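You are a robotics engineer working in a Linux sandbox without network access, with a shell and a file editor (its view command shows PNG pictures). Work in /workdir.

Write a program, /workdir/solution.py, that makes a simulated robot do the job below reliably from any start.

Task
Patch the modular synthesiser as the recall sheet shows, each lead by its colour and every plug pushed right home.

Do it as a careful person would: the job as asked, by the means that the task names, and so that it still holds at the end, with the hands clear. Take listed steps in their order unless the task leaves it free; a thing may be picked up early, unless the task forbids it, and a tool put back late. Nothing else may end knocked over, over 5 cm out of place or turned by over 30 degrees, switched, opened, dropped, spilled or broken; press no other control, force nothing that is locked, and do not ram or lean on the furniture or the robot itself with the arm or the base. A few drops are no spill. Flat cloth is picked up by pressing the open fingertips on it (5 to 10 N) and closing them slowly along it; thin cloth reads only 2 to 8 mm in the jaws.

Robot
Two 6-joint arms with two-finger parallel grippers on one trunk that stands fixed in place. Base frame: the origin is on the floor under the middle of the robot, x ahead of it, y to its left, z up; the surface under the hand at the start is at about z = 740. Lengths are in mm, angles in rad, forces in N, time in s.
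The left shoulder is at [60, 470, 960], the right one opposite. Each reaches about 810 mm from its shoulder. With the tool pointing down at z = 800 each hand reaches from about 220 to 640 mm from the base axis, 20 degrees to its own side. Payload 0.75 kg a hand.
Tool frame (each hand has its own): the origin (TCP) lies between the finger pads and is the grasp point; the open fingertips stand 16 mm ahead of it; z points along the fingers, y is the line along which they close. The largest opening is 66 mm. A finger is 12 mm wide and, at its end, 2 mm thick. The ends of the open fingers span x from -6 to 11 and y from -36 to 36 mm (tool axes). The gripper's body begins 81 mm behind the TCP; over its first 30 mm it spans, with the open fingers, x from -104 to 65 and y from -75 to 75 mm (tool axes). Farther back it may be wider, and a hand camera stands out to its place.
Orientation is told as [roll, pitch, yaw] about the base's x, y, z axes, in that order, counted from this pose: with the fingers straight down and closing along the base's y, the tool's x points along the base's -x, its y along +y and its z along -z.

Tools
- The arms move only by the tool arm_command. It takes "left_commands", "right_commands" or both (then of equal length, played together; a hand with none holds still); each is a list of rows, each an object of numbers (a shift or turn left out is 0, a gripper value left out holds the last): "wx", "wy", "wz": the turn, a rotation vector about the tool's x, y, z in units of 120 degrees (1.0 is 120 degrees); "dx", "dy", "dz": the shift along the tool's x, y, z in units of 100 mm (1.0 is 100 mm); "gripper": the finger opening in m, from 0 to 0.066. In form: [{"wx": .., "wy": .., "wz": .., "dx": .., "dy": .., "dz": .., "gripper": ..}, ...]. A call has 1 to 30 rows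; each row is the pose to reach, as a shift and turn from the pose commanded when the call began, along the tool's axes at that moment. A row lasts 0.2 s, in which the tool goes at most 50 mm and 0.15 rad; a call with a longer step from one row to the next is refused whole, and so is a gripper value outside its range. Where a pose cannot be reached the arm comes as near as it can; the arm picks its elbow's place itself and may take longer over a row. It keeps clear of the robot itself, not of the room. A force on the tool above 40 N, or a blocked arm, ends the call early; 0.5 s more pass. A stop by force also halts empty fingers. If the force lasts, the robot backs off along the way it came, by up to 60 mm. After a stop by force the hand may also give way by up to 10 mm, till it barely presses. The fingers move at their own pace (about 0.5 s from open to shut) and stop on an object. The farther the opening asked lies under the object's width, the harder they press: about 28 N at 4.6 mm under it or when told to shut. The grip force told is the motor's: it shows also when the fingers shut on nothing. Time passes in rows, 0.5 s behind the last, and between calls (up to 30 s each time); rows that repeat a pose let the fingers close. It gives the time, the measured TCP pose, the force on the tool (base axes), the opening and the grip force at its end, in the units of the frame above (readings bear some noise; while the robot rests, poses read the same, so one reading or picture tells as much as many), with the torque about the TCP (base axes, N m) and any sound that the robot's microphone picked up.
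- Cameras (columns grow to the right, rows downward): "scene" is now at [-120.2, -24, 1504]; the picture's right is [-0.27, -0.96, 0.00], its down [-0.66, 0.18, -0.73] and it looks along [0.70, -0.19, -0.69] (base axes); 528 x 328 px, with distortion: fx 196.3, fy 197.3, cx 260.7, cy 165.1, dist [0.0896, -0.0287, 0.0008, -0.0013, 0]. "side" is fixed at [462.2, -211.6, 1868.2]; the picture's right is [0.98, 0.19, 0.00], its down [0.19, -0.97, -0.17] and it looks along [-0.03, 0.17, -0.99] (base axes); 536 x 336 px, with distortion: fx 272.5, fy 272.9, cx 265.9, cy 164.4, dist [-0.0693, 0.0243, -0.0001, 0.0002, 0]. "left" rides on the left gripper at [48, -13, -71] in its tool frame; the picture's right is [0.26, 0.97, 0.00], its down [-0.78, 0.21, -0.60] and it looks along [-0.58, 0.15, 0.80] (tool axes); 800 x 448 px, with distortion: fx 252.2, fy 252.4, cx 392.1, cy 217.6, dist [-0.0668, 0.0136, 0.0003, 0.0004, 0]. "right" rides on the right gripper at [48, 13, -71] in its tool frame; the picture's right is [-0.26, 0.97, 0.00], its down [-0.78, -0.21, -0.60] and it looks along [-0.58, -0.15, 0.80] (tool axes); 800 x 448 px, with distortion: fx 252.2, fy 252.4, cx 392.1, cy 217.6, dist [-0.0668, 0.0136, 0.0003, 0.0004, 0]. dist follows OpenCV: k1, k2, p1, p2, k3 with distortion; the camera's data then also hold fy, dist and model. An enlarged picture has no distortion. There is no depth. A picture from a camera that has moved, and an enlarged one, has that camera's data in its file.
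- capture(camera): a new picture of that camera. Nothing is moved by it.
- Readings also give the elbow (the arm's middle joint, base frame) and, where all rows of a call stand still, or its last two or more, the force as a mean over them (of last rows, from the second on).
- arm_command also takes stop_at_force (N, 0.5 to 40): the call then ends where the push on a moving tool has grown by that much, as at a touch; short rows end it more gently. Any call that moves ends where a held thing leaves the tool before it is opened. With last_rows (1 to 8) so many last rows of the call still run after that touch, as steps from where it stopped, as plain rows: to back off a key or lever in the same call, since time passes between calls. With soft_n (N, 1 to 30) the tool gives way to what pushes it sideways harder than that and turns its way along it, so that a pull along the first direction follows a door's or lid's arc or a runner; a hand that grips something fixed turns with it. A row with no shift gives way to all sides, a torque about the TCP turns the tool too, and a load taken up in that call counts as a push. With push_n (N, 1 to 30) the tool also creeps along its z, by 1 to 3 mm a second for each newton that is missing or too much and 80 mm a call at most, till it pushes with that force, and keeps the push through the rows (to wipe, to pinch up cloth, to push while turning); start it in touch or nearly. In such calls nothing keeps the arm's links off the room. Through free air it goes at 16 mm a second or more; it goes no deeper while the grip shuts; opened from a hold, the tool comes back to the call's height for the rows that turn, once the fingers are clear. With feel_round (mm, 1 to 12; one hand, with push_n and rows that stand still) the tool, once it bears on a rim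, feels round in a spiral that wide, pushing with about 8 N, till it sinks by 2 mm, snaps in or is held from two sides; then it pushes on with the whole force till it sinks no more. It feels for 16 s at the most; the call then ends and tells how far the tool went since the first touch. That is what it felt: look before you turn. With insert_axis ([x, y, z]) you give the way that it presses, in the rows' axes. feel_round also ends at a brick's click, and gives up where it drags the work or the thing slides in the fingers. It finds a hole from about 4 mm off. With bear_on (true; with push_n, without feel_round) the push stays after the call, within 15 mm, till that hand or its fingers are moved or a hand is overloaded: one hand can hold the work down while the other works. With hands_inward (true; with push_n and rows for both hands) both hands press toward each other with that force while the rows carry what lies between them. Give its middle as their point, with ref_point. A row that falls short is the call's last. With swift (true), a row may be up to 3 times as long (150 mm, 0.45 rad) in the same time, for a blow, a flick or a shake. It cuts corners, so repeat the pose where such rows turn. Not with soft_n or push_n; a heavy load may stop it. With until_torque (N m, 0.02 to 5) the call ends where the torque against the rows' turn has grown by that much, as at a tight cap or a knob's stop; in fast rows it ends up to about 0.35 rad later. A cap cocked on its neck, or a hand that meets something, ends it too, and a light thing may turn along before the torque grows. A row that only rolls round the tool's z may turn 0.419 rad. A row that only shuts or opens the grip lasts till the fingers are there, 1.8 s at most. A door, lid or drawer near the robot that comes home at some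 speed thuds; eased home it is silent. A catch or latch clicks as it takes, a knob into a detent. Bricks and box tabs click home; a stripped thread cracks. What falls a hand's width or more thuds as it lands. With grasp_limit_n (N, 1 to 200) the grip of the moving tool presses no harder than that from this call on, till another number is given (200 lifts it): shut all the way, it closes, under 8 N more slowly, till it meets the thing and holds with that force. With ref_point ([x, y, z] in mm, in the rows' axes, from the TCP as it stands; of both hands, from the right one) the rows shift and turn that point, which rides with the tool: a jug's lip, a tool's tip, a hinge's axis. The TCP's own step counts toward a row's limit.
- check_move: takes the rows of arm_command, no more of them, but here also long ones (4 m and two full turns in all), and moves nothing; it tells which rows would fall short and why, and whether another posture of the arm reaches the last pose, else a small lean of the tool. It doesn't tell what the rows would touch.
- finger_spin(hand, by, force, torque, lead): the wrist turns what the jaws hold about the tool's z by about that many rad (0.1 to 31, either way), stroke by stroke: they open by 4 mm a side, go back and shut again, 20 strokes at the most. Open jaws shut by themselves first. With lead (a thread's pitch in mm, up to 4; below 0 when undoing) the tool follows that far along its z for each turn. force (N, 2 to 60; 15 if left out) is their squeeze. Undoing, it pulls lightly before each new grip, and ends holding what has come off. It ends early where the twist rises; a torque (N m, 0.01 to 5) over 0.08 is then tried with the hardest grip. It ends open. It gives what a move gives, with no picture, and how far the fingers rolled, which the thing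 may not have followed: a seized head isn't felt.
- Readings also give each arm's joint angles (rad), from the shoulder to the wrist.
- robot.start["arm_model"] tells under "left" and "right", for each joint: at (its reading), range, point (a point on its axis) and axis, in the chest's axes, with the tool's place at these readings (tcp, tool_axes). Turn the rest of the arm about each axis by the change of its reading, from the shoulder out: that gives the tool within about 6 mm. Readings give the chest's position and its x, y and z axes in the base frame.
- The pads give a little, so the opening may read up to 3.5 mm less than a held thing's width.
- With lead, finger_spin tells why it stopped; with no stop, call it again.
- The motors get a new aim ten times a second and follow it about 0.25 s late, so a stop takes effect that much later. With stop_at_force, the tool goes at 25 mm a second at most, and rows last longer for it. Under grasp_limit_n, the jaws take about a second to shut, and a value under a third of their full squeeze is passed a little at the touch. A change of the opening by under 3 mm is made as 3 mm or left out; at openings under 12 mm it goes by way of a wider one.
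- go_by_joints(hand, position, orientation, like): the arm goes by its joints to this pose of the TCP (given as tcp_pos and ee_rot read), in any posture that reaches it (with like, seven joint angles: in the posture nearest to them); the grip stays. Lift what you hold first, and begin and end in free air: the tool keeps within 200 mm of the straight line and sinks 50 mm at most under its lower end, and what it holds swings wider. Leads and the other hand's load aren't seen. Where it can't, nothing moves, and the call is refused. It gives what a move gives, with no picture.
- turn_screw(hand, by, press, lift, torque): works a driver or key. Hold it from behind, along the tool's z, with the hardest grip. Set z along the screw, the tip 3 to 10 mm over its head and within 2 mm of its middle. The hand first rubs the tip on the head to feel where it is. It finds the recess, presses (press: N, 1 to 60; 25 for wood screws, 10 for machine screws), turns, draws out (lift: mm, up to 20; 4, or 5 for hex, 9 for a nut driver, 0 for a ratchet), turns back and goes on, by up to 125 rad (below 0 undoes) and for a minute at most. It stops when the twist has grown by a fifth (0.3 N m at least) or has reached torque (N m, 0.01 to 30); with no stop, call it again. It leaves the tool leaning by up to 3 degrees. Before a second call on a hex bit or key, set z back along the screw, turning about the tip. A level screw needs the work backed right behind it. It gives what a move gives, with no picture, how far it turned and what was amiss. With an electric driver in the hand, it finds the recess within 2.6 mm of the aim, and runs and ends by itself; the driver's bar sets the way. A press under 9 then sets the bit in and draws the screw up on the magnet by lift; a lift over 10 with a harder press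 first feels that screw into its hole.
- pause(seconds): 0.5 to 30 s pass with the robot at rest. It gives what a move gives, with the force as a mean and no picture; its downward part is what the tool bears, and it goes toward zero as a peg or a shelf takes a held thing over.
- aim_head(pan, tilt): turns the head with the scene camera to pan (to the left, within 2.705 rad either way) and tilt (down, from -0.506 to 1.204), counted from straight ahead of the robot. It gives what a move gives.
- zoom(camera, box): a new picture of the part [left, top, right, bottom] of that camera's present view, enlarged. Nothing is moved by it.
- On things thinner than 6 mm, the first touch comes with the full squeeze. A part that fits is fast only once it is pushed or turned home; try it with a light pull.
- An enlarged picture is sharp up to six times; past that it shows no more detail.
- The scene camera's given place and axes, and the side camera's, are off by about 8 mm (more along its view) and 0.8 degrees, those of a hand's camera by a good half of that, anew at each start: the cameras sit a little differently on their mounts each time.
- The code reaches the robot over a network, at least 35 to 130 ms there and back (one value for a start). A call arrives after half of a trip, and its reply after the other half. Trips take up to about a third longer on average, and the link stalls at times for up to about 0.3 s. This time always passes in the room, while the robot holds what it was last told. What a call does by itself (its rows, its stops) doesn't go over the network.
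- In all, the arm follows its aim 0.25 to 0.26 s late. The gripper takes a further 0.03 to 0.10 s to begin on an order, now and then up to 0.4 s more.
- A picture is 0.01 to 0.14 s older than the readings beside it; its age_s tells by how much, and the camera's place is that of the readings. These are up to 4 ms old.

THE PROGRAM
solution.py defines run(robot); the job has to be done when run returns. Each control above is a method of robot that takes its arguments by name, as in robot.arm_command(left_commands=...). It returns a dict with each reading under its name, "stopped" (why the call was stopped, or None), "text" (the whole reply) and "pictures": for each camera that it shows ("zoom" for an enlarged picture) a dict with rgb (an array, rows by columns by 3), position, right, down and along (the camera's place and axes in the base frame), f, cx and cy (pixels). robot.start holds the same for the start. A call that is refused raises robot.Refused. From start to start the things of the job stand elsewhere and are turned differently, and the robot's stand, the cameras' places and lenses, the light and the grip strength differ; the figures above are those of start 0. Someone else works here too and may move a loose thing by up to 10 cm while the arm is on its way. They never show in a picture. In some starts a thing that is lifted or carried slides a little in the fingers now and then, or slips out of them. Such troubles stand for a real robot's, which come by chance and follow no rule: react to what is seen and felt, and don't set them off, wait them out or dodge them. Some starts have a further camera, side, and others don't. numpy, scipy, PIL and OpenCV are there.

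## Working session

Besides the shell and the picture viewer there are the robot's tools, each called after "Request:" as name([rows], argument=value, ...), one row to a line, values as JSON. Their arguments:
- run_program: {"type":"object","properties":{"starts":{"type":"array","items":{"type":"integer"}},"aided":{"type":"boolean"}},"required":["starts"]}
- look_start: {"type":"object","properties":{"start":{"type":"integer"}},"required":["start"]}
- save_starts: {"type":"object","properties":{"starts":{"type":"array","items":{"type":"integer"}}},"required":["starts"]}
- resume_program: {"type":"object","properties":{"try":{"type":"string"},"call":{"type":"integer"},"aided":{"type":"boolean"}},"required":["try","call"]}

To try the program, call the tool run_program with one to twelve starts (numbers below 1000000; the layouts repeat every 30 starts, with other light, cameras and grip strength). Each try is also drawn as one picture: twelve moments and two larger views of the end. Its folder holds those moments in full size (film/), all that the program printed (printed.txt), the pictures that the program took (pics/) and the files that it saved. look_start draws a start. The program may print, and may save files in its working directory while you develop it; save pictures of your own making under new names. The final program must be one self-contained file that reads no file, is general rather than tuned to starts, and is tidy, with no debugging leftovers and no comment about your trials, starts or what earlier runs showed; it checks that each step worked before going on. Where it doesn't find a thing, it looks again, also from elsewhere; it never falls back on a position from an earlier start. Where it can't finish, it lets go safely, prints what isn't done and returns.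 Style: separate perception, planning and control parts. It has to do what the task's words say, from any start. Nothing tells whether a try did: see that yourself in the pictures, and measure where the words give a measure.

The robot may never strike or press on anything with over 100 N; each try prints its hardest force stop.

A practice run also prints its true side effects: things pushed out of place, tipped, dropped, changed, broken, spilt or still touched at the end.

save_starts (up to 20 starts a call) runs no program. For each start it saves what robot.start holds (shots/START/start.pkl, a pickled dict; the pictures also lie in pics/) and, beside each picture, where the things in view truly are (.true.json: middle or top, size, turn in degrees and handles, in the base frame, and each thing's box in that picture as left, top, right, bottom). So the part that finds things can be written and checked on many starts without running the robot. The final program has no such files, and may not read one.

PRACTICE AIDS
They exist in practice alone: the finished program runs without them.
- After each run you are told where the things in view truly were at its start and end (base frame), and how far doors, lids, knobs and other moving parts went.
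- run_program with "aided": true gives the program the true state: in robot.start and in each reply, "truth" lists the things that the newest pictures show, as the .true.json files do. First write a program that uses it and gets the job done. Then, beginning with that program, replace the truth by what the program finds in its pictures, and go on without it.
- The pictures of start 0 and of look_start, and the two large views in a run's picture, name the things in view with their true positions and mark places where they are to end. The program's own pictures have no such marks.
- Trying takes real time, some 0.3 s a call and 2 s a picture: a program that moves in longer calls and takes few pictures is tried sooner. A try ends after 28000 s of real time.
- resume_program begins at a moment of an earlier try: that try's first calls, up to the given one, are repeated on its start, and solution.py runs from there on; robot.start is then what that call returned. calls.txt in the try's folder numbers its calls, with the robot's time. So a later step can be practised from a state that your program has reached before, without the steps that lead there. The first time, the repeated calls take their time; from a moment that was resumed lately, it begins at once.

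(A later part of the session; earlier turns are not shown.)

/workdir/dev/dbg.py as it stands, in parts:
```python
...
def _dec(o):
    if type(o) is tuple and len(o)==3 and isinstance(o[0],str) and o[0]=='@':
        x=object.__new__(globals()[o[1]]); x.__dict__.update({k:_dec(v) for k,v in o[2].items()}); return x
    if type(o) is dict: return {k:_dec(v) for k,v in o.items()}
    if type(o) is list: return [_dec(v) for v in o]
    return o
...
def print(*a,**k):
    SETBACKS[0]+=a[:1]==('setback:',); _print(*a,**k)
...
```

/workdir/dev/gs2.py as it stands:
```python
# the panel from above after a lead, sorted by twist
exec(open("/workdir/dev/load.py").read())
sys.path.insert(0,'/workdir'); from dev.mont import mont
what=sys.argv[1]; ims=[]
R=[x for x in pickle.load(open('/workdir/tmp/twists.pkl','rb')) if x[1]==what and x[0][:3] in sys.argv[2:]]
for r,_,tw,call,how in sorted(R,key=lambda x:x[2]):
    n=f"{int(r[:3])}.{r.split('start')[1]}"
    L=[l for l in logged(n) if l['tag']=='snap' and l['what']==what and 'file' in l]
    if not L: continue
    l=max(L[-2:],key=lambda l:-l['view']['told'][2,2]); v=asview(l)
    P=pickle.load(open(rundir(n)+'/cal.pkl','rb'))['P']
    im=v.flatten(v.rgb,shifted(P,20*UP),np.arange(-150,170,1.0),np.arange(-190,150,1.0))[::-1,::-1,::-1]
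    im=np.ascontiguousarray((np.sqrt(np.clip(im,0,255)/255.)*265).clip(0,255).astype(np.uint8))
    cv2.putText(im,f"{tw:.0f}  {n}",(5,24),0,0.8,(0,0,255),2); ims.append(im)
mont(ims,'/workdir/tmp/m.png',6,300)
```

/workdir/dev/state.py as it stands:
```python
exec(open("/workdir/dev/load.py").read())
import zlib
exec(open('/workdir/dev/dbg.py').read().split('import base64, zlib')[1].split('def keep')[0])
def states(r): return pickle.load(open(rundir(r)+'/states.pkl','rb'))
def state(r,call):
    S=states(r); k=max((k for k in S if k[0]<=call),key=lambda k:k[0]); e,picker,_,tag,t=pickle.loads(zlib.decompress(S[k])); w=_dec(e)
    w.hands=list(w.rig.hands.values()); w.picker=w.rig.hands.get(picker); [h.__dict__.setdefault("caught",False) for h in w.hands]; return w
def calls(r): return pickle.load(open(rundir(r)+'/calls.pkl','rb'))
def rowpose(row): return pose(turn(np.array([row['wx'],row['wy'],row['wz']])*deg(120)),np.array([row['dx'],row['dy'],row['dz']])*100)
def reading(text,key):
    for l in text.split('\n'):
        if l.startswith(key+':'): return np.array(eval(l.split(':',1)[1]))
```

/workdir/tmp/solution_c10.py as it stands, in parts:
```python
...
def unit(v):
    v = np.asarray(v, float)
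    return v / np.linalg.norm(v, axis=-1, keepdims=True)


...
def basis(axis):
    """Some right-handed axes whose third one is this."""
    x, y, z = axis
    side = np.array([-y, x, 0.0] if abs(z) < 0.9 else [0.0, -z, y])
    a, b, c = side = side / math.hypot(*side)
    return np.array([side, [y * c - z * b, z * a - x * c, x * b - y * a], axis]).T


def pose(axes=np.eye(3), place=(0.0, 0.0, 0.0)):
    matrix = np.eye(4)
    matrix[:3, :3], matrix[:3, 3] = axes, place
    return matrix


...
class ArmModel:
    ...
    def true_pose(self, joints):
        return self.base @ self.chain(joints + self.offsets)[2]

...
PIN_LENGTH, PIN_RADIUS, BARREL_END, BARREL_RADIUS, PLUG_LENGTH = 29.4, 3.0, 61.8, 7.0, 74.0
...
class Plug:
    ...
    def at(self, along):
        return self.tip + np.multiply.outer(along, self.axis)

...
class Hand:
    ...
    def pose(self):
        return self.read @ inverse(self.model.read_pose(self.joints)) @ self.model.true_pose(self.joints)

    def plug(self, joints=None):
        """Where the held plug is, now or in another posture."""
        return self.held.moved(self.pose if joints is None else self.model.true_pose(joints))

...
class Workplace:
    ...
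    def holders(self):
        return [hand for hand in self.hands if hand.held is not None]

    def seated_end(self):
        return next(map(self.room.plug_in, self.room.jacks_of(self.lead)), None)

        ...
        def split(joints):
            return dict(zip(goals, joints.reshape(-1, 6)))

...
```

View /workdir/tmp/m.png

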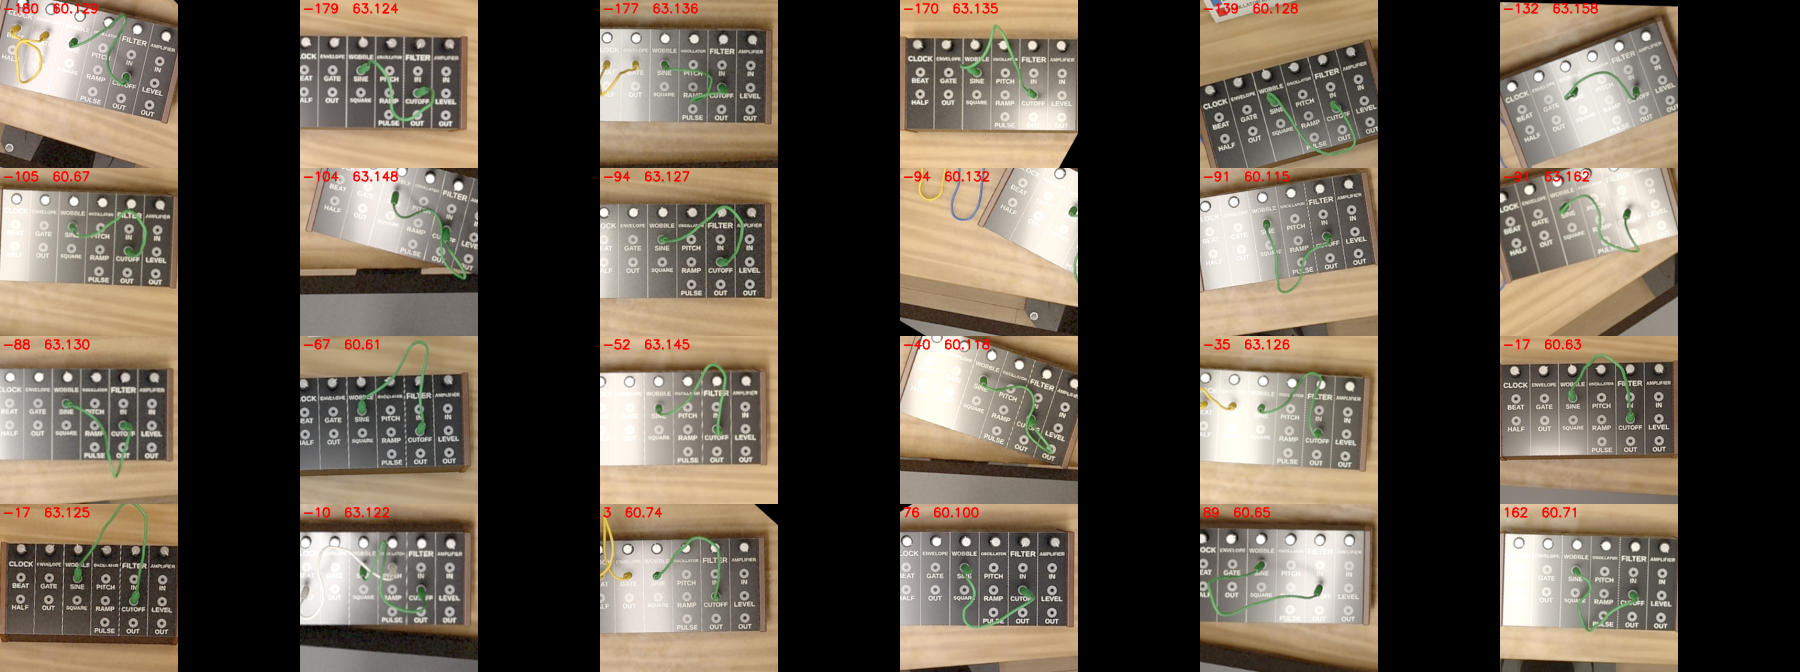

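```bash
cd /workdir; python3 - <<'EOF'
import pickle,re,collections
R=pickle.load(open('tmp/twists.pkl','rb'))
for r,_,tw,call,how in sorted([x for x in R if x[1]=='green'],key=lambda x:x[2]):
    t=open(f'runs/{r}/printed.txt').read()
    ev=collections.Counter(m for m in re.findall(r'setback: the (\w+ plug (?:did not go home in [A-Z ]+|does not find the hole|was not drawn out))',t))
    tug=len(re.findall(r'holds .* hand back',t))
    print(f'{tw:5.0f}',r,how,dict((k.replace('plug did not go home in ',''),v) for k,v in ev.items()),'tugs',tug)
EOF
python3 dev/gs2.py green 049 050
```

```text
 -180 060_start129 Rp take l4 ho l10 {} tugs 0
 -179 063_start124 Rb ho ho take l4 r10 {} tugs 7
 -177 063_start136 Rp take l4 ho l10 {'yellow plug does not find the hole': 1} tugs 7
 -170 063_start135 Rp take l10 ho l4 {} tugs 0
 -165 050_start99 Rp take l4 ho l10 {'white CLOCK HALF': 1} tugs 0
 -160 050_start70 Rb ho ho take l10 r4 {} tugs 0
 -156 050_start73 Rp take l4 ho l10 {} tugs 0
 -144 050_start98 Rb ho ho take l4 r10 {} tugs 0
 -139 060_start128 Rb ho ho take l4 r10 {} tugs 0
 -132 063_start158 Rb ho ho take l4 r10 {} tugs 0
 -122 050_start77 Rp take l4 ho l10 {} tugs 0
 -105 060_start67 Rp take l10 ho l4 {'purple plug does not find the hole': 1} tugs 0
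 -104 063_start148 Rb ho ho take l4 r10 {'purple plug does not find the hole': 1, 'purple FILTER OUT': 3, 'red OSCILLATOR RAMP': 5, 'red plug does not find the hole': 1} tugs 0
 -101 049_start52 Rp ho take l4 r10 {} tugs 0
  -95 050_start60 Rp ho take l4 r10 {'blue ENVELOPE OUT': 1, 'yellow ENVELOPE GATE': 2} tugs 0
  -94 063_start127 Rp take l10 ho l4 {} tugs 1
  -94 060_start132 Rb ho ho take l4 r10 {} tugs 0
  -91 060_start115 Rp ho take l4 r10 {'blue AMPLIFIER LEVEL': 2, 'purple AMPLIFIER IN': 1} tugs 0
  -91 063_start162 Rb ho ho take l4 r10 {'purple FILTER OUT': 7} tugs 4
  -90 049_start55 Rp ho take l4 r10 {'red FILTER IN': 1} tugs 0
  -88 063_start130 Rp take l10 ho l4 {} tugs 0
  -87 049_start59 Rp ho take l4 r10 {} tugs 0
  -84 049_start47 Rp take l4 ho l10 {'red FILTER IN': 1} tugs 0
  -76 050_start86 Rp ho take l4 r10 {} tugs 0
  -75 049_start56 Rp ho take l4 r10 {'white OSCILLATOR PITCH': 3} tugs 0
  -67 060_start61 Rp ho take l4 r10 {} tugs 0
  -52 063_start145 Rp ho take l4 r10 {} tugs 1
  -51 050_start85 Rp ho take l4 r10 {'white plug was not drawn out': 1, 'white OSCILLATOR PITCH': 1} tugs 0
  -40 060_start118 Rb ho ho take l4 r10 {'purple FILTER OUT': 2} tugs 0
  -35 063_start126 Rp ho take l4 r10 {} tugs 4
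  -32 049_start48 Rp take l4 ho l10 {'red FILTER IN': 1} tugs 0
  -25 049_start51 Rp take l10 ho l4 {} tugs 0
  -17 060_start63 Rp take l10 ho l4 {} tugs 0
  -17 063_start125 Rp take l10 ho l4 {} tugs 0
  -10 063_start122 Rp ho take l4 r10 {} tugs 1
    3 060_start74 Rp take l10 ho l4 {'white CLOCK HALF': 1} tugs 0
    5 049_start49 Rp take l10 ho l4 {} tugs 0
   17 049_start57 Rp take l10 ho l4 {'white OSCILLATOR PITCH': 2} tugs 0
   76 060_start100 Rb ho ho take l4 r10 {} tugs 0
   77 050_start88 Rb ho ho take l4 r10 {} tugs 0
   89 060_start65 Rp take l4 ho l10 {'white OSCILLATOR PITCH': 1} tugs 0
   99 049_start50 Rb ho ho take l4 r10 {} tugs 0
  103 050_start80 Rb ho ho take l4 r10 {} tugs 0
  107 050_start62 Rb ho ho take l10 r4 {} tugs 0
  162 060_start71 Rp take l4 ho l10 {} tugs 0
  162 049_start53 Rb ho take r4 ho r10 {} tugs 0
  176 049_start54 Rb ho ho take l4 r10 {} tugs 0
```

View /workdir/tmp/m.png

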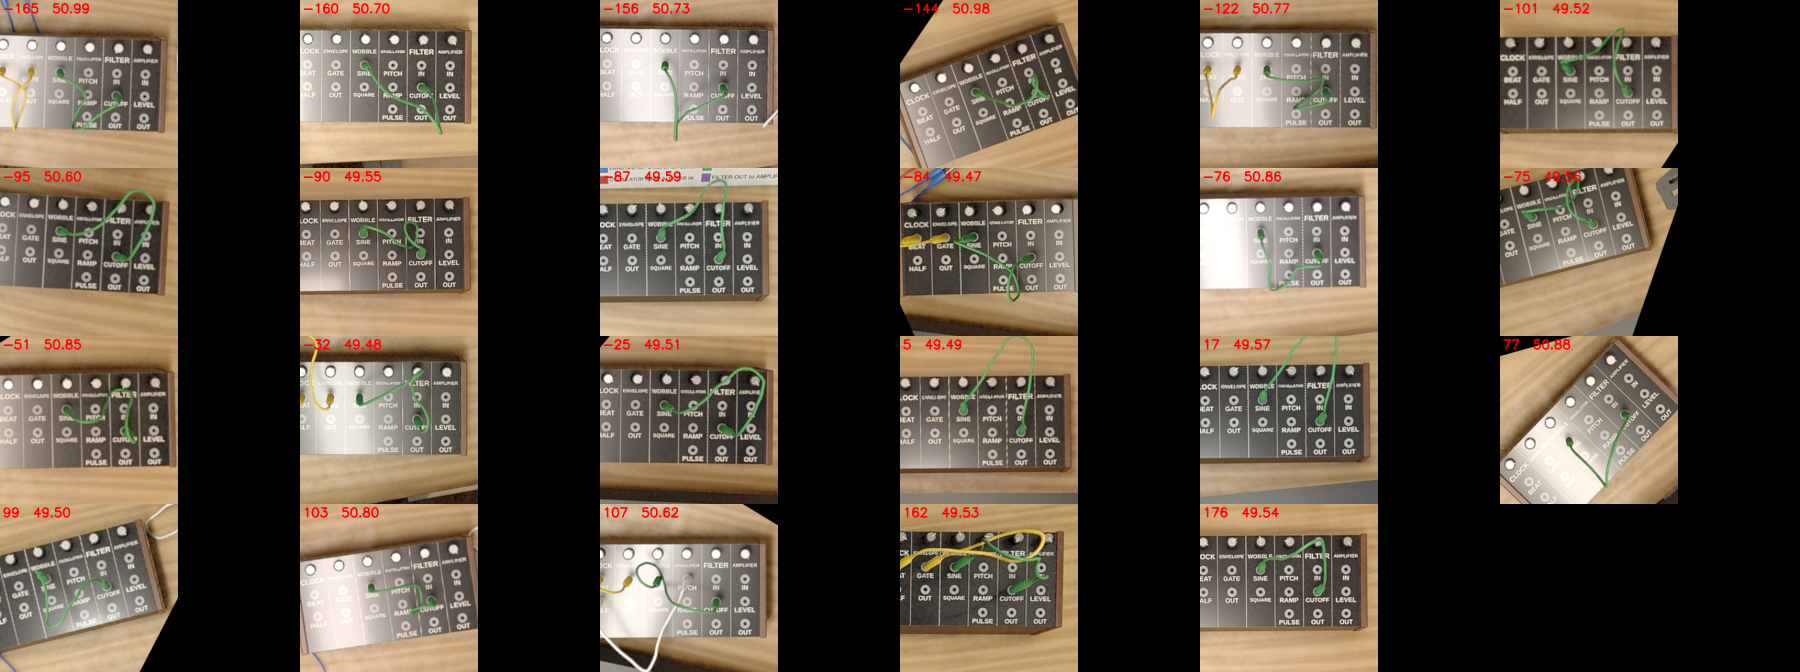

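```bash
cd /workdir; cat src/a_head.py | sed -n 1,126p; cat src/b_arm.py; sed -n 1,45p src/e_plug.py
```

```text
"""Patch the modular synthesiser as its recall sheet shows."""
import collections
import contextlib
import functools
import itertools
import math
import time
from dataclasses import dataclass, field

import cv2
import numpy as np
from scipy import ndimage
from scipy.interpolate import interp1d
from scipy.optimize import least_squares
from scipy.spatial.distance import cdist
from scipy.spatial.transform import Rotation

# --------------------------------------------------------------------------------------------------
# Geometry (mm, rad; a pose is a 4 x 4 matrix)
# --------------------------------------------------------------------------------------------------

UP = np.array([0.0, 0.0, 1.0])
FINGERS_DOWN = np.diag([-1.0, 1.0, -1.0])
deg = np.radians


def unit(v):
    v = np.asarray(v, float)
    return v / np.linalg.norm(v, axis=-1, keepdims=True)


def distance(a, b):
    return np.linalg.norm(np.subtract(a, b), axis=-1)


def angle_between(a, b):
    return np.arccos(np.clip(unit(a) @ unit(b), -1.0, 1.0))


def ramp(value, low, high):
    return np.clip((value - low) / (high - low), 0.0, 1.0)


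def wrap(angle):
    return (angle + np.pi) % (2 * np.pi) - np.pi


def turn(vector):
    return cv2.Rodrigues(np.asarray(vector, float))[0]


def turn_vector(matrix):
    return Rotation.from_matrix(matrix).as_rotvec()


def turn_y(angle):
    c, s = math.cos(angle), math.sin(angle)
    return np.array([[c, 0.0, s], [0.0, 1.0, 0.0], [-s, 0.0, c]])


def turn_z(angle):
    c, s = math.cos(angle), math.sin(angle)
    return np.array([[c, -s, 0.0], [s, c, 0.0], [0.0, 0.0, 1.0]])


def turn_onto(a, b):
    """The smallest rotation that takes direction a to direction b."""
    axis = np.cross(unit(a), unit(b))
    return turn(axis / max(np.linalg.norm(axis), 1e-9) * angle_between(a, b))


def basis(axis):
    """Some right-handed axes whose third one is this."""
    x, y, z = axis
    side = np.array([-y, x, 0.0] if abs(z) < 0.9 else [0.0, -z, y])
    a, b, c = side = side / math.hypot(*side)
    return np.array([side, [y * c - z * b, z * a - x * c, x * b - y * a], axis]).T


def pose(axes=np.eye(3), place=(0.0, 0.0, 0.0)):
    matrix = np.eye(4)
    matrix[:3, :3], matrix[:3, 3] = axes, place
    return matrix


def inverse(matrix):
    return pose(matrix[:3, :3].T, -matrix[:3, :3].T @ matrix[:3, 3])


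def apply(matrix, points):
    return np.asarray(points, float) @ matrix[:3, :3].T + matrix[:3, 3]


def shifted(matrix, shift):
    return pose(matrix[:3, :3], matrix[:3, 3] + shift)


def nudge(six):
    return pose(turn(six[:3]), six[3:])


def blend(a, b, share):
    between = turn_vector(a[:3, :3].T @ b[:3, :3])
    return pose(a[:3, :3] @ turn(between * share), a[:3, 3] + (b[:3, 3] - a[:3, 3]) * share)


def mean_pose(matrices):
    matrices = np.array(matrices)
    return pose(Rotation.from_matrix(matrices[:, :3, :3]).mean().as_matrix(), matrices[:, :3, 3].mean(axis=0))


def gap_between(a, b):
    """Distance and angle between two poses."""
    cosine = (np.trace(a[:3, :3].T @ b[:3, :3]) - 1) / 2
    return distance(a[:3, 3], b[:3, 3]), np.arccos(np.clip(cosine, -1.0, 1.0))


def heading(azimuth):
    return np.array([np.cos(azimuth), np.sin(azimuth), 0.0])


def tool_axes(azimuth, tilt, roll):
    """Axes of a tool that leans from straight down toward an azimuth, and is rolled about its fingers."""
    return turn_z(azimuth) @ turn_y(-tilt) @ FINGERS_DOWN @ turn_z(roll)


# --------------------------------------------------------------------------------------------------
# Arm model
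# --------------------------------------------------------------------------------------------------

SIDES = ("left", "right")
UPPER_ARM, UPPER_ARM_BEND = np.hypot(300.0, 60.0), np.arctan2(60.0, 300.0)
FOREARM, WRIST_TO_TCP = 300.0, 199.7


def told_pose(reply, side):
    """A tool's pose as the readings tell it."""
    return pose(Rotation.from_euler("xyz", reply[f"{side}_ee_rot"]).as_matrix() @ FINGERS_DOWN, reply[f"{side}_tcp_pos"])


class ArmModel:
    """Kinematics of one arm: as its motors read it, and as it truly stands once calibrated."""

    # joint offsets, turn and shift of the shoulder, turn and shift of the camera on its mount
    ERROR_SPREAD = np.r_[deg([1.5, 1.0, 1.0, 4.0, 3.0, 2.0]), deg([0.7, 0.7, 0.1]), [2.0] * 3,
                         deg([0.6] * 3), [4.0, 3.0, 5.0]]

    def __init__(self, side, start):
        told = start["arm_model"][side]
        self.side = side
        self.sign = -1 if side == "left" else 1
        self.shoulder = np.add(start["chest position"], told["point"][1])
        self.low, self.high = np.delete(np.array(told["range"]), 2, axis=0).T
        self.lens = View(start["pictures"][side])
        self.told_mount = inverse(told_pose(start, side)) @ self.lens.told
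        self.set_errors(np.zeros(len(self.ERROR_SPREAD)))

    def set_errors(self, errors):
        self.errors = errors
        self.offsets = errors[:6]
        self.base = pose(place=self.shoulder) @ nudge(errors[6:12]) @ pose(place=-self.shoulder)
        self.mount = nudge(errors[12:18]) @ self.told_mount

    def chain(self, joints):
        """Elbow, wrist and tool pose of an ideal arm."""
        waist = turn_z(self.sign * joints[0])
        elbow = self.shoulder + (waist @ turn_y(joints[1] + UPPER_ARM_BEND))[:, 2] * UPPER_ARM
        forearm = waist @ turn_y(joints[1] + joints[2])
        wrist = elbow + forearm[:, 2] * FOREARM
        axes = forearm @ turn_z(self.sign * joints[3]) @ turn_y(joints[4]) @ turn_z(self.sign * joints[5])
        return elbow, wrist, pose(axes, wrist + axes[:, 2] * WRIST_TO_TCP)

    def read_pose(self, joints):
        return self.chain(joints)[2]

    def true_pose(self, joints):
        return self.base @ self.chain(joints + self.offsets)[2]

    def true_camera(self, told_camera, joints):
        told = self.read_pose(joints) @ self.told_mount
        return told_camera @ inverse(told) @ self.true_pose(joints) @ self.mount

    def posture(self, tool, margin=0.08):
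        """The joint readings that truly put the tool at this pose, or None if they lie too near a limit."""
        tool = inverse(self.base) @ tool
        x, y, z = tool[:3, 3] - tool[:3, 2] * WRIST_TO_TCP - self.shoulder
        span = math.hypot(x, y, z)
        if not 60.0 < span < UPPER_ARM + FOREARM - 1.0:
            return None
        waist, slope = math.atan2(y, x), math.atan2(math.hypot(x, y), z)
        lift = slope - math.acos((UPPER_ARM ** 2 + span ** 2 - FOREARM ** 2) / (2 * UPPER_ARM * span)) - UPPER_ARM_BEND
        fore = slope + math.acos((FOREARM ** 2 + span ** 2 - UPPER_ARM ** 2) / (2 * FOREARM * span))
        rest = (turn_z(waist) @ turn_y(fore)).T @ tool[:3, :3]
        joints = np.array([self.sign * waist, lift, fore - lift, self.sign * math.atan2(rest[1, 2], rest[0, 2]),
                           math.acos(min(max(rest[2, 2], -1.0), 1.0)),
                           self.sign * math.atan2(rest[2, 1], -rest[2, 0])]) - self.offsets
        return joints if self.margin(joints) > margin else None

    def margin(self, joints):
        """How far the posture is from the joints' stops, a stretched elbow, a straight wrist and an upturned hand."""
        return min((joints - self.low).min(), (self.high - joints).min(), joints[2] - UPPER_ARM_BEND - 0.2,
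                   joints[4] - 0.12, joints[4] + self.offsets[4] - 0.12, np.pi - abs(joints[3] + joints[5]))

    def line(self, joints, target, margin=0.02):
        """The postures along a straight line to a true pose, or None if the arm can't follow it."""
        here, path = self.true_pose(joints), [joints]
        shift, angle = gap_between(here, target)
        count = int(max(shift / 12.0, angle / 0.08)) + 1
        for step in range(count):
            path.append(self.posture(blend(here, target, (step + 1) / count), margin))
            if path[-1] is None or np.abs(path[-1] - path[-2]).max() > 0.5:
                return None
        return path[1:]


# --------------------------------------------------------------------------------------------------
# Perception: colours and plugs
# --------------------------------------------------------------------------------------------------

# hue in degrees, its tolerance, least saturation
HUES = {"red": (-3.0, 12.0, 0.7), "yellow": (-56.0, 9.0, 0.95), "green": (-127.0, 25.0, 0.35),
        "blue": (148.0, 22.0, 0.5), "purple": (85.0, 22.0, 0.33)}
COLOURS = (*HUES, "white")

# A plug's outline: distance from the pin's tip, radius.
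PIN_LENGTH, PIN_RADIUS, BARREL_END, BARREL_RADIUS, PLUG_LENGTH = 29.4, 3.0, 61.8, 7.0, 74.0
CABLE_LENGTH, CABLE_BEND = 345.0, 34.0
GOOD_FIT = 0.55  # the least share of a plug's outline that has to lie on edges in the picture
PROFILE = np.array([(0.0, 1.8), (1.5, PIN_RADIUS), (PIN_LENGTH, PIN_RADIUS), (PIN_LENGTH, 6.05), (30.9, BARREL_RADIUS),
                    (BARREL_END, BARREL_RADIUS), (65.6, 4.4), (PLUG_LENGTH, 3.3)])


def hue_and_saturation(logs):
    """Hue and saturation from the logarithms of red, green and blue; both are free of brightness."""
    red, blue = logs[..., 0] - logs[..., 1], logs[..., 2] - logs[..., 1]
    u, v = red - blue / 2, blue * np.sqrt(0.75)
    return np.arctan2(v, u), np.hypot(u, v)


def likeness(rgb, colour):
    """How much pixels look like a lead of this colour, from 0 to 1."""
    angle, saturation = hue_and_saturation(np.log(np.asarray(rgb, np.float32) + 4.0))
    brightest = np.max(rgb, axis=-1)
    if colour == "white":
        return ramp(saturation, 0.3, 0.15) * ramp(brightest, 70.0, 130.0)
    hue, tolerance, least = HUES[colour]
    off = np.abs(wrap(angle - deg(hue))) / deg(tolerance)
    return ramp(off, 1.4, 0.8) * ramp(saturation, 0.8 * least, 1.1 * least) * ramp(brightest, 14.0, 26.0)


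@dataclass
class Plug:
    """A plug's pin tip, and its axis from the tip toward the cable."""
    tip: np.ndarray
    axis: np.ndarray

    def at(self, along):
        return self.tip + np.multiply.outer(along, self.axis)

    def moved(self, matrix):
```

```bash
cd /workdir; cat > dev/tw2.py <<'EOF'
# offline: the unwrapped twist through the logged moves, and its prediction at the take
exec(open('/workdir/dev/state.py').read())
import glob
note=lambda *a:None
def dec(S,k):
    e,picker,_,tag,t=pickle.loads(zlib.decompress(S[k])); w=_dec(e); w.hands=list(w.rig.hands.values()); return w
def J(side,text): return np.delete(reading(text,side+'_joint angles'),2)
def cable_end(plug): return pose(basis(plug.axis), plug.at(PLUG_LENGTH))
def swept(model,held,start,goal,n=12): return np.array([model.true_pose(j) for j in np.linspace(start,goal,n)])@cable_end(held)
def twisting(first,second):
    chord=unit((second-first)[...,:3,3])
    def mark(end,way):
        y,z=end[...,:3,1],end[...,:3,2]
        return y-(np.sum(y*way,-1)/(1+np.sum(z*way,-1)))[:,None]*(z+way)
    a,b=mark(first,chord),mark(second,-chord)
    an=np.unwrap(np.arctan2(np.sum(np.cross(a,b)*chord,-1),np.sum(a*b,-1))); return np.degrees(an[-1]-an[0])
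for d in sorted(sum((glob.glob(f'/workdir/runs/{p}_start*/states.pkl') for p in sys.argv[2:]),[])):
    d=d[:-11]; r=d.split('/')[-1]; S=pickle.load(open(d+'/states.pkl','rb')); C=[c for c in pickle.load(open(d+'/calls.pkl','rb')) if c[1]=='arm_command']; ks=sorted(S); W=[dec(S,k) for k in ks]
    tw=None; hist=[]
    for (k1,a),(k2,b) in zip(zip(ks,W),zip(ks[1:],W[1:])):
        if k1[1]!='advance' or a.lead!=sys.argv[1]: continue
        ha={h.side for h in a.hands if h.held is not None}; hb={h.side for h in b.hands if h.held is not None}; H=a.rig.hands
        cs=[c for c in C if k1[0]<c[0]<=k2[0]]; new=set(b.room.seated)-set(a.room.seated); seated=a.seated_end()
        if len(ha)+(seated is not None)<2:
            tw=0.0; hist=[]; homes=[]; T=b; continue
        def go(cs,j0):
            t=0.0
            for c in cs:
                j1={s:J(s,c[3]) for s in ha}; ends=[swept(H[s].model,H[s].held,j0[s],j1[s]) for s in ha]+([cable_end(seated)] if seated else [])
                t+=twisting(*ends[:2]); j0=j1
            return t,j0
        j0={s:H[s].joints for s in ha}
        if new and ha-hb:
            s,=ha-hb; last=max(c[0] for c in cs if 'push_n' in c[2] and s+'_commands' in c[2]); t,j1=go([c for c in cs if c[0]<=last],j0); tw+=t; hist.append(f'{s[0]}{list(new)[0]}:{tw:.0f}'); homes.append((s,j1[s]))
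            if seated:
                pred=''
                if homes[0][0]!=homes[1][0] and len(T.holders())==2 and not any('ho' in h for h in hist):
                    A,B=[swept(T.rig.hands[s].model,T.rig.hands[s].held,T.rig.hands[s].joints,j) for s,j in homes]
                    pred=f' | first,second {twisting(A,B[0])+twisting(A[-1],B):.0f} together {twisting(A,B):.0f} other order {twisting(A[0],B)+twisting(A,B[-1]):.0f}'
                    top=max(T.hands,key=lambda h:h.pose[2,3]); pred+=f' holder {top.side} axis {top.plug().axis.round(1)} z {top.pose[:3,2].round(1)} j {top.joints.round(1)}'
                print(r,*hist,pred,flush=True)
        elif len(ha)==1 and len(hb)==1 and ha!=hb:
            t_,=hb; last=[c for c in cs if c[2].get(t_+'_commands',[{}])[-1].get('gripper',1)==0][-1][0]; t,j1=go([c for c in cs if c[0]<=last],j0); tw+=t; hist.append(f'ho:{tw:.0f}')
        elif ha==hb: tw+=go(cs,j0)[0]
EOF
time python3 dev/tw2.py green 049 050 060 063 2>&1 | cut -c1-260
```

```text
049_start47 l4:-38 ho:-21 l10:-277 
049_start48 l4:-39 ho:57 l10:392 
049_start49 l10:-65 ho:-14 l4:-4 
049_start50 l4:-115 r10:-100  | first,second -100 together -100 other order -100 holder right axis [-0.6 -0.3 -0.7] z [0.5 0.9 0.1] j [ 1.1 -0.1  1.1 -0.2  0.5 -2.5]
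049_start51 l10:-34 ho:31 l4:25 
049_start52 l4:21 r10:101  | first,second 102 together 102 other order 102 holder left axis [-0.6  0.4 -0.7] z [ 0.5 -0.9  0. ] j [ 1.1 -0.1  1.1 -0.1  0.5 -2.5]
049_start53 r4:61 ho:35 r10:-161 
049_start54 l4:-188 r10:-175  | first,second -174 together -174 other order -174 holder right axis [-0.6 -0.3 -0.7] z [0.5 0.9 0. ] j [ 1.2 -0.1  1.1 -0.3  0.5 -2.5]
049_start55 l4:105 r10:91  | first,second 91 together 91 other order 91 holder left axis [-0.6  0.4 -0.7] z [ 0.5 -0.9  0. ] j [ 1.1 -0.1  1.2 -0.1  0.5 -2.5]
049_start56 l4:99 r10:73  | first,second 74 together 74 other order 74 holder left axis [-0.6  0.4 -0.7] z [ 0.5 -0.9  0. ] j [ 1.1 -0.1  1.2 -0.2  0.6 -2.5]
049_start57 l10:-63 ho:18 l4:-15 
049_start59 l4:79 r10:86  | first,second 86 together 86 other order 86 holder left axis [-0.6  0.3 -0.7] z [ 0.5 -0.9  0. ] j [ 1.1 -0.1  1.1 -0.1  0.6 -2.6]
050_start60 l4:81 r10:94  | first,second 95 together 95 other order 95 holder left axis [-0.6  0.3 -0.7] z [ 0.5 -0.9  0. ] j [ 1.2 -0.1  1.1 -0.3  0.5 -2.5]
050_start62 l10:-72 r4:253  | first,second 260 together 260 other order 260 holder right axis [-0.7  0.  -0.7] z [0.7 0.7 0.2] j [ 1.2 -0.1  1.2 -1.1  0.6 -1.6]
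050_start70 l10:-90 r4:156  | first,second 155 together 155 other order 155 holder right axis [-0.7  0.  -0.7] z [0.7 0.7 0.2] j [ 1.3 -0.2  1.3 -1.2  0.6 -1.5]
050_start73 l4:-41 ho:-131 l10:-203 
050_start77 l4:-88 ho:-221 l10:-232 
050_start80 l4:-81 r10:-104  | first,second -104 together -104 other order -104 holder right axis [-0.6 -0.3 -0.7] z [0.5 0.9 0. ] j [ 1.1 -0.2  1.2  0.   0.6 -2.6]
050_start85 l4:126 r10:52  | first,second 52 together 52 other order 52 holder left axis [-0.6  0.4 -0.7] z [ 0.5 -0.9  0. ] j [ 1.1 -0.1  1.2 -0.1  0.5 -2.6]
050_start86 l4:111 r10:75  | first,second 77 together 77 other order 77 holder left axis [-0.6  0.4 -0.7] z [ 0.5 -0.9  0. ] j [ 1.1 -0.1  1.2 -0.2  0.6 -2.5]
050_start88 l4:-64 r10:-80  | first,second -79 together -79 other order -79 holder right axis [-0.7  0.  -0.7] z [0.7 0.7 0.2] j [ 1.3 -0.1  1.2 -1.3  0.6 -1.4]
050_start98 l4:-60 r10:-217  | first,second -217 together -217 other order -217 holder right axis [-0.7  0.  -0.7] z [0.7 0.7 0.2] j [ 1.3 -0.1  1.2 -1.2  0.6 -1.4]
050_start99 l4:-68 ho:-156 l10:-195 
060_start100 l4:-51 r10:-85  | first,second -86 together 274 other order -86 holder right axis [-0.7  0.1 -0.7] z [0.7 0.7 0.2] j [ 1.3 -0.1  1.2 -1.2  0.6 -1.5]
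060_start115 l4:105 r10:89  | first,second 90 together 90 other order 90 holder left axis [-0.6  0.4 -0.7] z [ 0.5 -0.9  0. ] j [ 1.1 -0.1  1.2 -0.1  0.5 -2.5]
060_start118 l4:-42 r10:-268  | first,second -267 together -267 other order 453 holder right axis [-0.8 -0.5  0.2] z [ 0.2  1.  -0. ] j [ 0.9 -0.   1.1  0.9  0.7 -2.1]
060_start128 l4:-73 r10:-218  | first,second -218 together -218 other order -218 holder right axis [-0.6 -0.3 -0.7] z [0.5 0.9 0. ] j [ 1.1 -0.1  1.  -0.2  0.6 -2.5]
060_start129 l4:-72 ho:-100 l10:-182 
060_start132 l4:-48 r10:-250  | first,second -249 together 111 other order 471 holder right axis [-0.6 -0.3 -0.7] z [0.5 0.9 0. ] j [ 1.2 -0.1  1.1 -0.2  0.6 -2.5]
060_start61 l4:110 r10:67  | first,second 68 together 68 other order 68 holder left axis [-0.6  0.3 -0.7] z [ 0.5 -0.9  0. ] j [ 1.1 -0.1  1.1 -0.   0.6 -2.5]
060_start63 l10:-43 ho:11 l4:17 
060_start65 l4:-49 ho:44 l10:254 
060_start67 l10:-19 ho:51 l4:104 
060_start71 l4:-57 ho:-170 l10:-163 
060_start74 l10:-54 ho:62 l4:-4 
063_start122 l4:157 r10:13  | first,second 13 together 13 other order 13 holder left axis [-0.7 -0.  -0.7] z [ 0.7 -0.7  0.2] j [ 1.2 -0.1  1.2 -1.1  0.6 -1.5]
063_start124 l4:-65 r10:-189  | first,second -192 together -192 other order -192 holder right axis [-0.7  0.  -0.7] z [0.7 0.7 0.2] j [ 1.3 -0.1  1.2 -1.4  0.6 -1.3]
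063_start125 l10:-51 ho:20 l4:19 
063_start126 l4:97 r10:34  | first,second 34 together 34 other order 34 holder left axis [-0.6  0.3 -0.7] z [ 0.5 -0.9  0. ] j [ 1.1 -0.1  1.1 -0.1  0.5 -2.6]
063_start127 l10:-30 ho:25 l4:95 
063_start130 l10:103 ho:44 l4:87 
063_start135 l10:-71 ho:19 l4:171 
063_start136 l4:-68 ho:-103 l10:-181 
063_start145 l4:93 r10:52  | first,second 52 together 52 other order 52 holder left axis [-0.6  0.3 -0.7] z [ 0.5 -0.9  0. ] j [ 1.1 -0.1  1.1 -0.1  0.5 -2.6]
063_start148 l4:-48 r10:-244  | first,second -243 together -243 other order -243 holder right axis [-0.7  0.  -0.7] z [0.7 0.7 0.2] j [ 1.3 -0.1  1.2 -1.3  0.6 -1.4]
063_start158 l4:-112 r10:-226  | first,second -224 together -224 other order -224 holder right axis [-0.6 -0.4 -0.7] z [0.5 0.9 0. ] j [ 1.2 -0.1  1.1 -0.2  0.5 -2.5]
063_start162 l4:-55 r10:-256  | first,second -257 together 103 other order 463 holder right axis [-0.6 -0.4 -0.7] z [0.5 0.9 0. ] j [ 1.2 -0.1  1.1 -0.2  0.6 -2.5]
real	0m4.616s
user	0m4.444s
sys	0m0.257s
```

```bash
cd /workdir; for c in yellow white red blue purple; do echo "== $c"; python3 dev/tw2.py $c 060 063 2>&1 | sed -E 's/together.*holder/holder/; s/ axis.*//; s/first,second/pred/; s/_start/./' | awk '{printf "%s;  ", $0; if (NR%2==0) print ""}'; echo; done
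```

```text
== yellow
060.100 l0:-73 r2:-91  | pred -92 holder right;  060.115 l0:57 r2:84  | pred 88 holder left;  
060.118 l2:36 ho:1 l0:182 ;  060.129 l0:-113 r2:-126  | pred -126 holder right;  
060.132 l2:-18 ho:28 l0:140 ;  060.61 r0:67 ho:-28 r2:-28 ;  
060.63 r0:9 ho:-33 r2:-34 ;  060.67 r0:62 ho:-54 r2:-129 ;  
060.71 l0:-81 r2:-89  | pred -89 holder right;  060.74 l0:-53 ho:-215 l2:-237 ;  
063.122 l2:-74 ho:48 l0:213 ;  063.124 r0:60 ho:-43 r2:-115 ;  
063.125 r0:49 ho:-50 r2:-59 ;  063.126 r0:96 ho:45 r2:-60 ;  
063.127 r0:62 ho:-82 r2:-121 ;  063.130 l0:-52 r2:-95  | pred -94 holder right;  
063.135 l2:39 ho:-33 l0:130 ;  063.136 r0:-22 ho:-41 r2:-131 ;  
063.145 l0:68 r2:94  | pred 99 holder left;  063.158 l0:-5 ho:-4 l2:30 ;  
063.162 l2:-25 ho:27 l0:137 ;  
== white
060.100 l1:-80 ho:39 l6:240 ;  060.115 l1:81 r6:-9  | pred -6 holder left;  
060.118 l1:59 ho:20 l6:-189 ;  060.128 l1:54 r6:102  | pred 102 holder left;  
060.129 l1:-64 r6:-54  | pred -53 holder right;  060.132 l1:-68 ho:59 l6:187 ;  
060.61 l1:66 r6:10  | pred 11 holder left;  060.63 l1:-25 ho:-133 l6:-176 ;  
060.65 l1:-79 ho:74 l6:229 ;  060.67 l1:-104 r6:-49  | pred -47 holder right;  
060.71 l1:23 r6:96  | pred 97 holder left;  060.74 l1:4 ho:112 l6:243 ;  
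063.122 r6:-66 l1:19  | pred 20 holder right;  063.124 r6:103 l1:127  | pred 125 holder left;  
063.125 r6:60 l1:117  | pred 117 holder left;  063.126 r6:111 l1:102  | pred 102 holder left;  
063.127 r6:-65 l1:-26  | pred -26 holder right;  063.130 l6:-67 ho:-46 l1:33 ;  
063.135 l6:-62 ho:5 l1:60 ;  063.136 l6:-54 ho:38 l1:47 ;  
063.145 r6:60 l1:121  | pred 121 holder left;  063.158 r6:122 l1:99  | pred 99 holder left;  
063.162 l6:-49 ho:52 l1:140 ;  
== red
060.100 r7:32 ho:-3 r9:-65 ;  060.115 r7:100 ho:77 r9:7 ;  
060.118 r7:1 ho:-36 r9:-77 ;  060.128 r7:62 ho:73 r9:-28 ;  
060.129 r7:-10 ho:-11 r9:-77 ;  060.132 l7:-136 r9:-103  | pred -102 holder right;  
060.61 r7:71 ho:-17 r9:-111 ;  060.63 r7:104 ho:43 r9:4 ;  
060.65 r7:44 ho:16 r9:-42 ;  060.67 r7:65 ho:10 r9:-31 ;  
060.71 r7:77 ho:44 r9:-38 ;  060.74 r7:44 ho:-38 r9:-53 ;  
063.122 r7:90 ho:31 r9:-25 ;  063.124 r7:82 ho:41 r9:-28 ;  
063.125 r7:105 ho:50 r9:-45 ;  063.126 r7:62 ho:36 r9:-43 ;  
063.127 r7:81 ho:20 r9:-30 ;  063.130 r7:72 ho:4 r9:-62 ;  
063.135 r7:125 ho:1 r9:-57 ;  063.136 r7:90 ho:-40 r9:-51 ;  
063.145 r7:69 ho:57 r9:4 ;  063.158 r7:55 ho:15 r9:-25 ;  
063.162 r7:21 ho:-26 r9:-98 ;  
== blue
060.100 r3:65 ho:-27 r13:-22 ;  060.115 r3:57 ho:284 r13:579 ;  
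060.118 l3:-40 r13:-146  | pred -147 holder right;  060.129 r3:36 ho:11 r13:-89 ;  
060.61 r3:57 ho:-19 r13:-142 ;  060.63 r3:32 ho:-9 r13:-133 ;  
060.67 r3:60 ho:-21 r13:-140 ;  060.71 l3:169 r13:167  | pred 167 holder left;  
060.74 l3:-83 r13:-86  | pred -87 holder right;  063.122 l3:-46 r13:-145  | pred -146 holder right;  
063.124 r3:64 ho:-5 r13:-122 ;  063.125 r3:43 ho:-47 r13:-152 ;  
063.126 r3:65 ho:-12 r13:-138 ;  063.127 r3:59 ho:-22 r13:-146 ;  
063.130 l3:36 ho:111 ho:70 r13:27 ;  063.135 l3:-70 r13:-217  | pred -218 holder right;  
063.136 r3:37 ho:8 r13:-151 ;  063.145 r3:57 ho:-47 r13:-205 ;  
063.158 l3:-64 r13:-135  | pred -135 holder right;  063.162 l3:-63 r13:-231  | pred 127 holder right;  

== purple
060.100 l11:-113 r12:-68  | pred -68 holder right;  060.118 r11:-40 ho:-29 r12:-54 ;  
060.128 l11:107 r12:215  | pred -503 holder left;  060.129 l11:-80 r12:-42  | pred -41 holder right;  
060.132 l11:-145 r12:-92  | pred -92 holder right;  060.61 l11:212 r12:242  | pred -477 holder left;  
060.63 r11:40 ho:18 r12:-13 ;  060.65 r11:-1 ho:-63 r12:-87 ;  
060.67 l11:128 r12:206  | pred -510 holder left;  060.71 l11:-57 r12:-27  | pred -26 holder right;  
060.74 l11:126 r12:182  | pred -538 holder left;  063.122 r11:71 ho:25 r12:-114 ;  
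063.124 r11:64 ho:13 r12:5 ;  063.125 l11:126 r12:225  | pred -493 holder left;  
063.126 l11:99 r12:207  | pred -514 holder left;  063.127 l11:127 r12:242  | pred -476 holder left;  
063.130 l11:-129 r12:-75  | pred -75 holder right;  063.135 l11:146 r12:189  | pred -529 holder left;  
063.145 r11:83 ho:58 r12:35 ;  063.148 r11:-63 ho:-49 r12:-53 ;  
063.158 l11:137 r12:204  | pred -517 holder left;  063.162 r12:-129 ho:-100 ho:-68 l11:73 ;  
```

```bash
cd /workdir; cat dev/mock.py; cat dev/final.py
```

```text
import sys,traceback; exec(open('/workdir/dev/load.py').read())
VERB='v' in sys.argv
note=(lambda *a:print('   ',*a)) if VERB else (lambda *a:None)
snapshot=lambda *a:None
PATCH=dict(yellow=[0,2],white=[1,6],blue=[3,13],green=[4,10],red=[7,9],purple=[11,12])
class Rb:
    start=start(0); Refused=KeyError
class MRig(Rig):
    t=0; n=0
    def play(self,aims,gap=None,**o):
        for h,path in aims.items():
            for a in path: h.aim_at(a)
            h.joints=h.goal if getattr(h,'goal',None) is not None else h.joints; h.read=h.model.read_pose(h.joints)
            if gap is not None: h.gap=gap
        self.t+=0.5+0.2*len(path); self.n+=1
        return True
    def follow(self,paths,*aa,**kk):
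        for h,p in paths.items(): h.goal=p[-1]
        w=self.w; H=w.holders()
        if H and any(h in H for h in paths):
            n=len(next(iter(paths.values()))); lee=[]; loose=[0]
            for k in range(n):
                J={h:(paths[h][k] if h in paths else h.joints) for h in H}; a,b,*_=[h.plug(J[h]) for h in H]+[w.seated_end()]
                if len(H)==2 and distance(a.tip,b.tip)<5: break
                lee+=[leeway(h.model.true_pose(J[h]),h.held,o) for h,o in zip(H,(b,a))]
                if len(H)==2: loose.append(345-distance(a.at(74.),b.at(74.)))
            if lee and min(lee[4:] or [99])<35: print([h.side[0]+('p' if by_pin(h.held) else 'b') for h in H],np.round(lee).astype(int).reshape(-1,len(H)).T[:,::max(1,n//12)].tolist())
            if lee and min(lee[4:] or [99])<35: w.trace.append('(L%d %s)'%(min(lee),sys._getframe(2).f_code.co_name[:6]+'.'+sys._getframe(3).f_code.co_name[:6]))
            if max(loose)>125: w.trace.append('(s%d)'%max(loose))
        return super().follow(paths,*aa,**kk)
    def ease(self,h,target,*a,**k):
        h.goal=h.line_to(target[-1])[-1]; return super().ease(h,target,*a,**k)
    def pause(self,s): pass
    def bear(self,*a,**k): return True
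class M(Patcher):
    def __init__(self,seed):
        super().__init__(Rb); self.rig=MRig(Rb); self.hands=list(self.rig.hands.values()); self.r=r=np.random.default_rng(seed); self.trace=[]; self.rig.w=self
        for h in self.hands: h.model.set_errors(r.normal(size=18)*ArmModel.ERROR_SPREAD*0.7)
        self.P=pose(turn_z(deg(r.uniform(-10,10))),[r.uniform(280,495),r.uniform(-135,85),800])
        self.desk={}
        for k,c in enumerate(('blue','yellow','red','green','white','purple')):
            y=self.P[1,3]+(1 if k<3 else -1)*(240+90*(k%3)); y=np.clip(y,-570,420); a=heading(deg(180+r.uniform(-25,25))); x=r.uniform(400,620)
            self.desk[c]=[Plug(np.array([x,y+d,747.]),a) for d in (-22,22)]
    def calibrate_arms(self): self.room.set_panel(self.P)
    def read_patch(self): self.room.set_sheet(expected_sheet(self.P)); return PATCH
    def survey(self,side,colours,thorough):
        h=self.rig.hands[side]
        for x in (400.,590.): self.go_look(h,np.array([(x+dx,-h.model.sign*y,TABLE_Z) for dx in (-110,0,110) for y in (80,330,580)]),reaches=(380,430))
        return Stock({c:self.desk[c] for c in colours if (c in('blue','yellow','red'))==(side=='left')},[{}])
    def see(self,h,g,d): return g
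    def see_still(self,h,g,d):
        a=unit(UP+self.r.normal(size=3)*0.15); return Plug(g.at(45.)-45*a+self.r.normal(size=3)*12,a)
    def check_grip(self,h,*a,**k):
        h.gap=4.9 if by_pin(h.held) else 12.5; return 1.0
    def check_panel(self,*a): pass
    def calibrate_head(self): pass
    def see_jack(self,h,j): return self.room.jack(j)
    def see_standing(self,h,c,m): return Plug(m-PIN_LENGTH*UP,UP)
    def find_hole(self,h,m): self.settle(h,realigned(h.pose,h.held,Plug(m-PIN_LENGTH*UP,UP)))
    def press(self,h,m): self.trace.append(h.side[0].upper()); return True
    def draw_out(self,h,j): self.glide(h,shifted(h.pose,(PANEL_Z+OVER_JACK-h.plug().tip[2])*UP))
    def patch_lead(self): self.trace.append(' '+self.lead[0]+':'); super().patch_lead()
    def hand_over(self,*a): super().hand_over(*a); self.trace.append('h')
    def take(self,*a): super().take(*a); self.trace.append('t')
    def choose(self,o,f,what):
        global note
        keep=note; note=lambda s:self.trace.append('[%s %s]'%(what[:8],s[9:])) if float(s[9:])>3.0 and what[:4]!="pick" else None
        try: return super().choose(o,f,what)
        finally: note=keep
    def recover(self): self.trace.append('!'); super().recover()
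if __name__=='__main__':
  for seed in range(int(sys.argv[1]),int(sys.argv[2])):
    m=M(seed); t=time.time()
    try: m.work()
    except Exception: traceback.print_exc(limit=-4)
    print(seed,m.P[:2,3].round(),''.join(m.trace),len(m.room.seated),f'{m.rig.t:.0f}s cpu {time.time()-t:.0f}',flush=True)
# builds the clean solution.py from src, and lists names that are never used
import ast,glob,re,collections
src=''.join(open(f).read() for f in sorted(glob.glob('/workdir/src/*.py')))
def debug(v):
    if isinstance(v,ast.IfExp): return debug(v.body)
    return isinstance(v,ast.Call) and re.match(r'(note|snapshot)$|LOG\[',ast.unparse(v.func))
drop=set()
for n in ast.walk(ast.parse(src)):
    if isinstance(n,ast.Expr) and debug(n.value): drop|=set(range(n.lineno,n.end_lineno+1))
out=''.join(l for i,l in enumerate(src.splitlines(True),1) if i not in drop).rstrip()+'\n'
tree=ast.parse(out); open('/workdir/solution.py','w').write(out)
used=collections.Counter(n.id for n in ast.walk(tree) if isinstance(n,ast.Name) and isinstance(n.ctx,ast.Load))+collections.Counter(n.attr for n in ast.walk(tree) if isinstance(n,ast.Attribute) and isinstance(n.ctx,ast.Load))
for n in ast.walk(tree):
    if isinstance(n,(ast.FunctionDef,ast.ClassDef)) and not used[n.name] and not n.name.startswith('__') and n.name!='run': print('unused def',n.name)
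    if isinstance(n,(ast.Import,ast.ImportFrom)):
        for a in n.names:
            if not used[a.asname or a.name]: print('unused import',a.name)
    if isinstance(n,ast.Attribute) and isinstance(n.ctx,ast.Store) and not used[n.attr]: print('unused attr',n.attr)
    if isinstance(n,ast.FunctionDef):
        loads={m.id for m in ast.walk(n) if isinstance(m,ast.Name) and isinstance(m.ctx,ast.Load)}
        for name in {m.id for m in ast.walk(n) if isinstance(m,ast.Name) and isinstance(m.ctx,ast.Store)}|{a.arg for a in n.args.args}:
            if name not in loads and name not in('_','self'): print('unused local',n.name,name)
for n in tree.body:
    if isinstance(n,ast.Assign):
        for m in ast.walk(n):
            if isinstance(m,ast.Name) and isinstance(m.ctx,ast.Store) and not used[m.id]: print('unused const',m.id)
import builtins
stored={n.id for n in ast.walk(tree) if isinstance(n,ast.Name) and isinstance(n.ctx,ast.Store)}|{n.name for n in ast.walk(tree) if isinstance(n,(ast.FunctionDef,ast.ClassDef,ast.ExceptHandler))}|{n.arg for n in ast.walk(tree) if isinstance(n,ast.arg)}|{a.asname or a.name for n in ast.walk(tree) if isinstance(n,(ast.Import,ast.ImportFrom)) for a in n.names}
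print('undefined',{n.id for n in ast.walk(tree) if isinstance(n,ast.Name)}-stored-set(dir(builtins)))
print(len(out.splitlines()),'lines; longest',max(map(len,out.splitlines())),'; dropped',len(drop))
```

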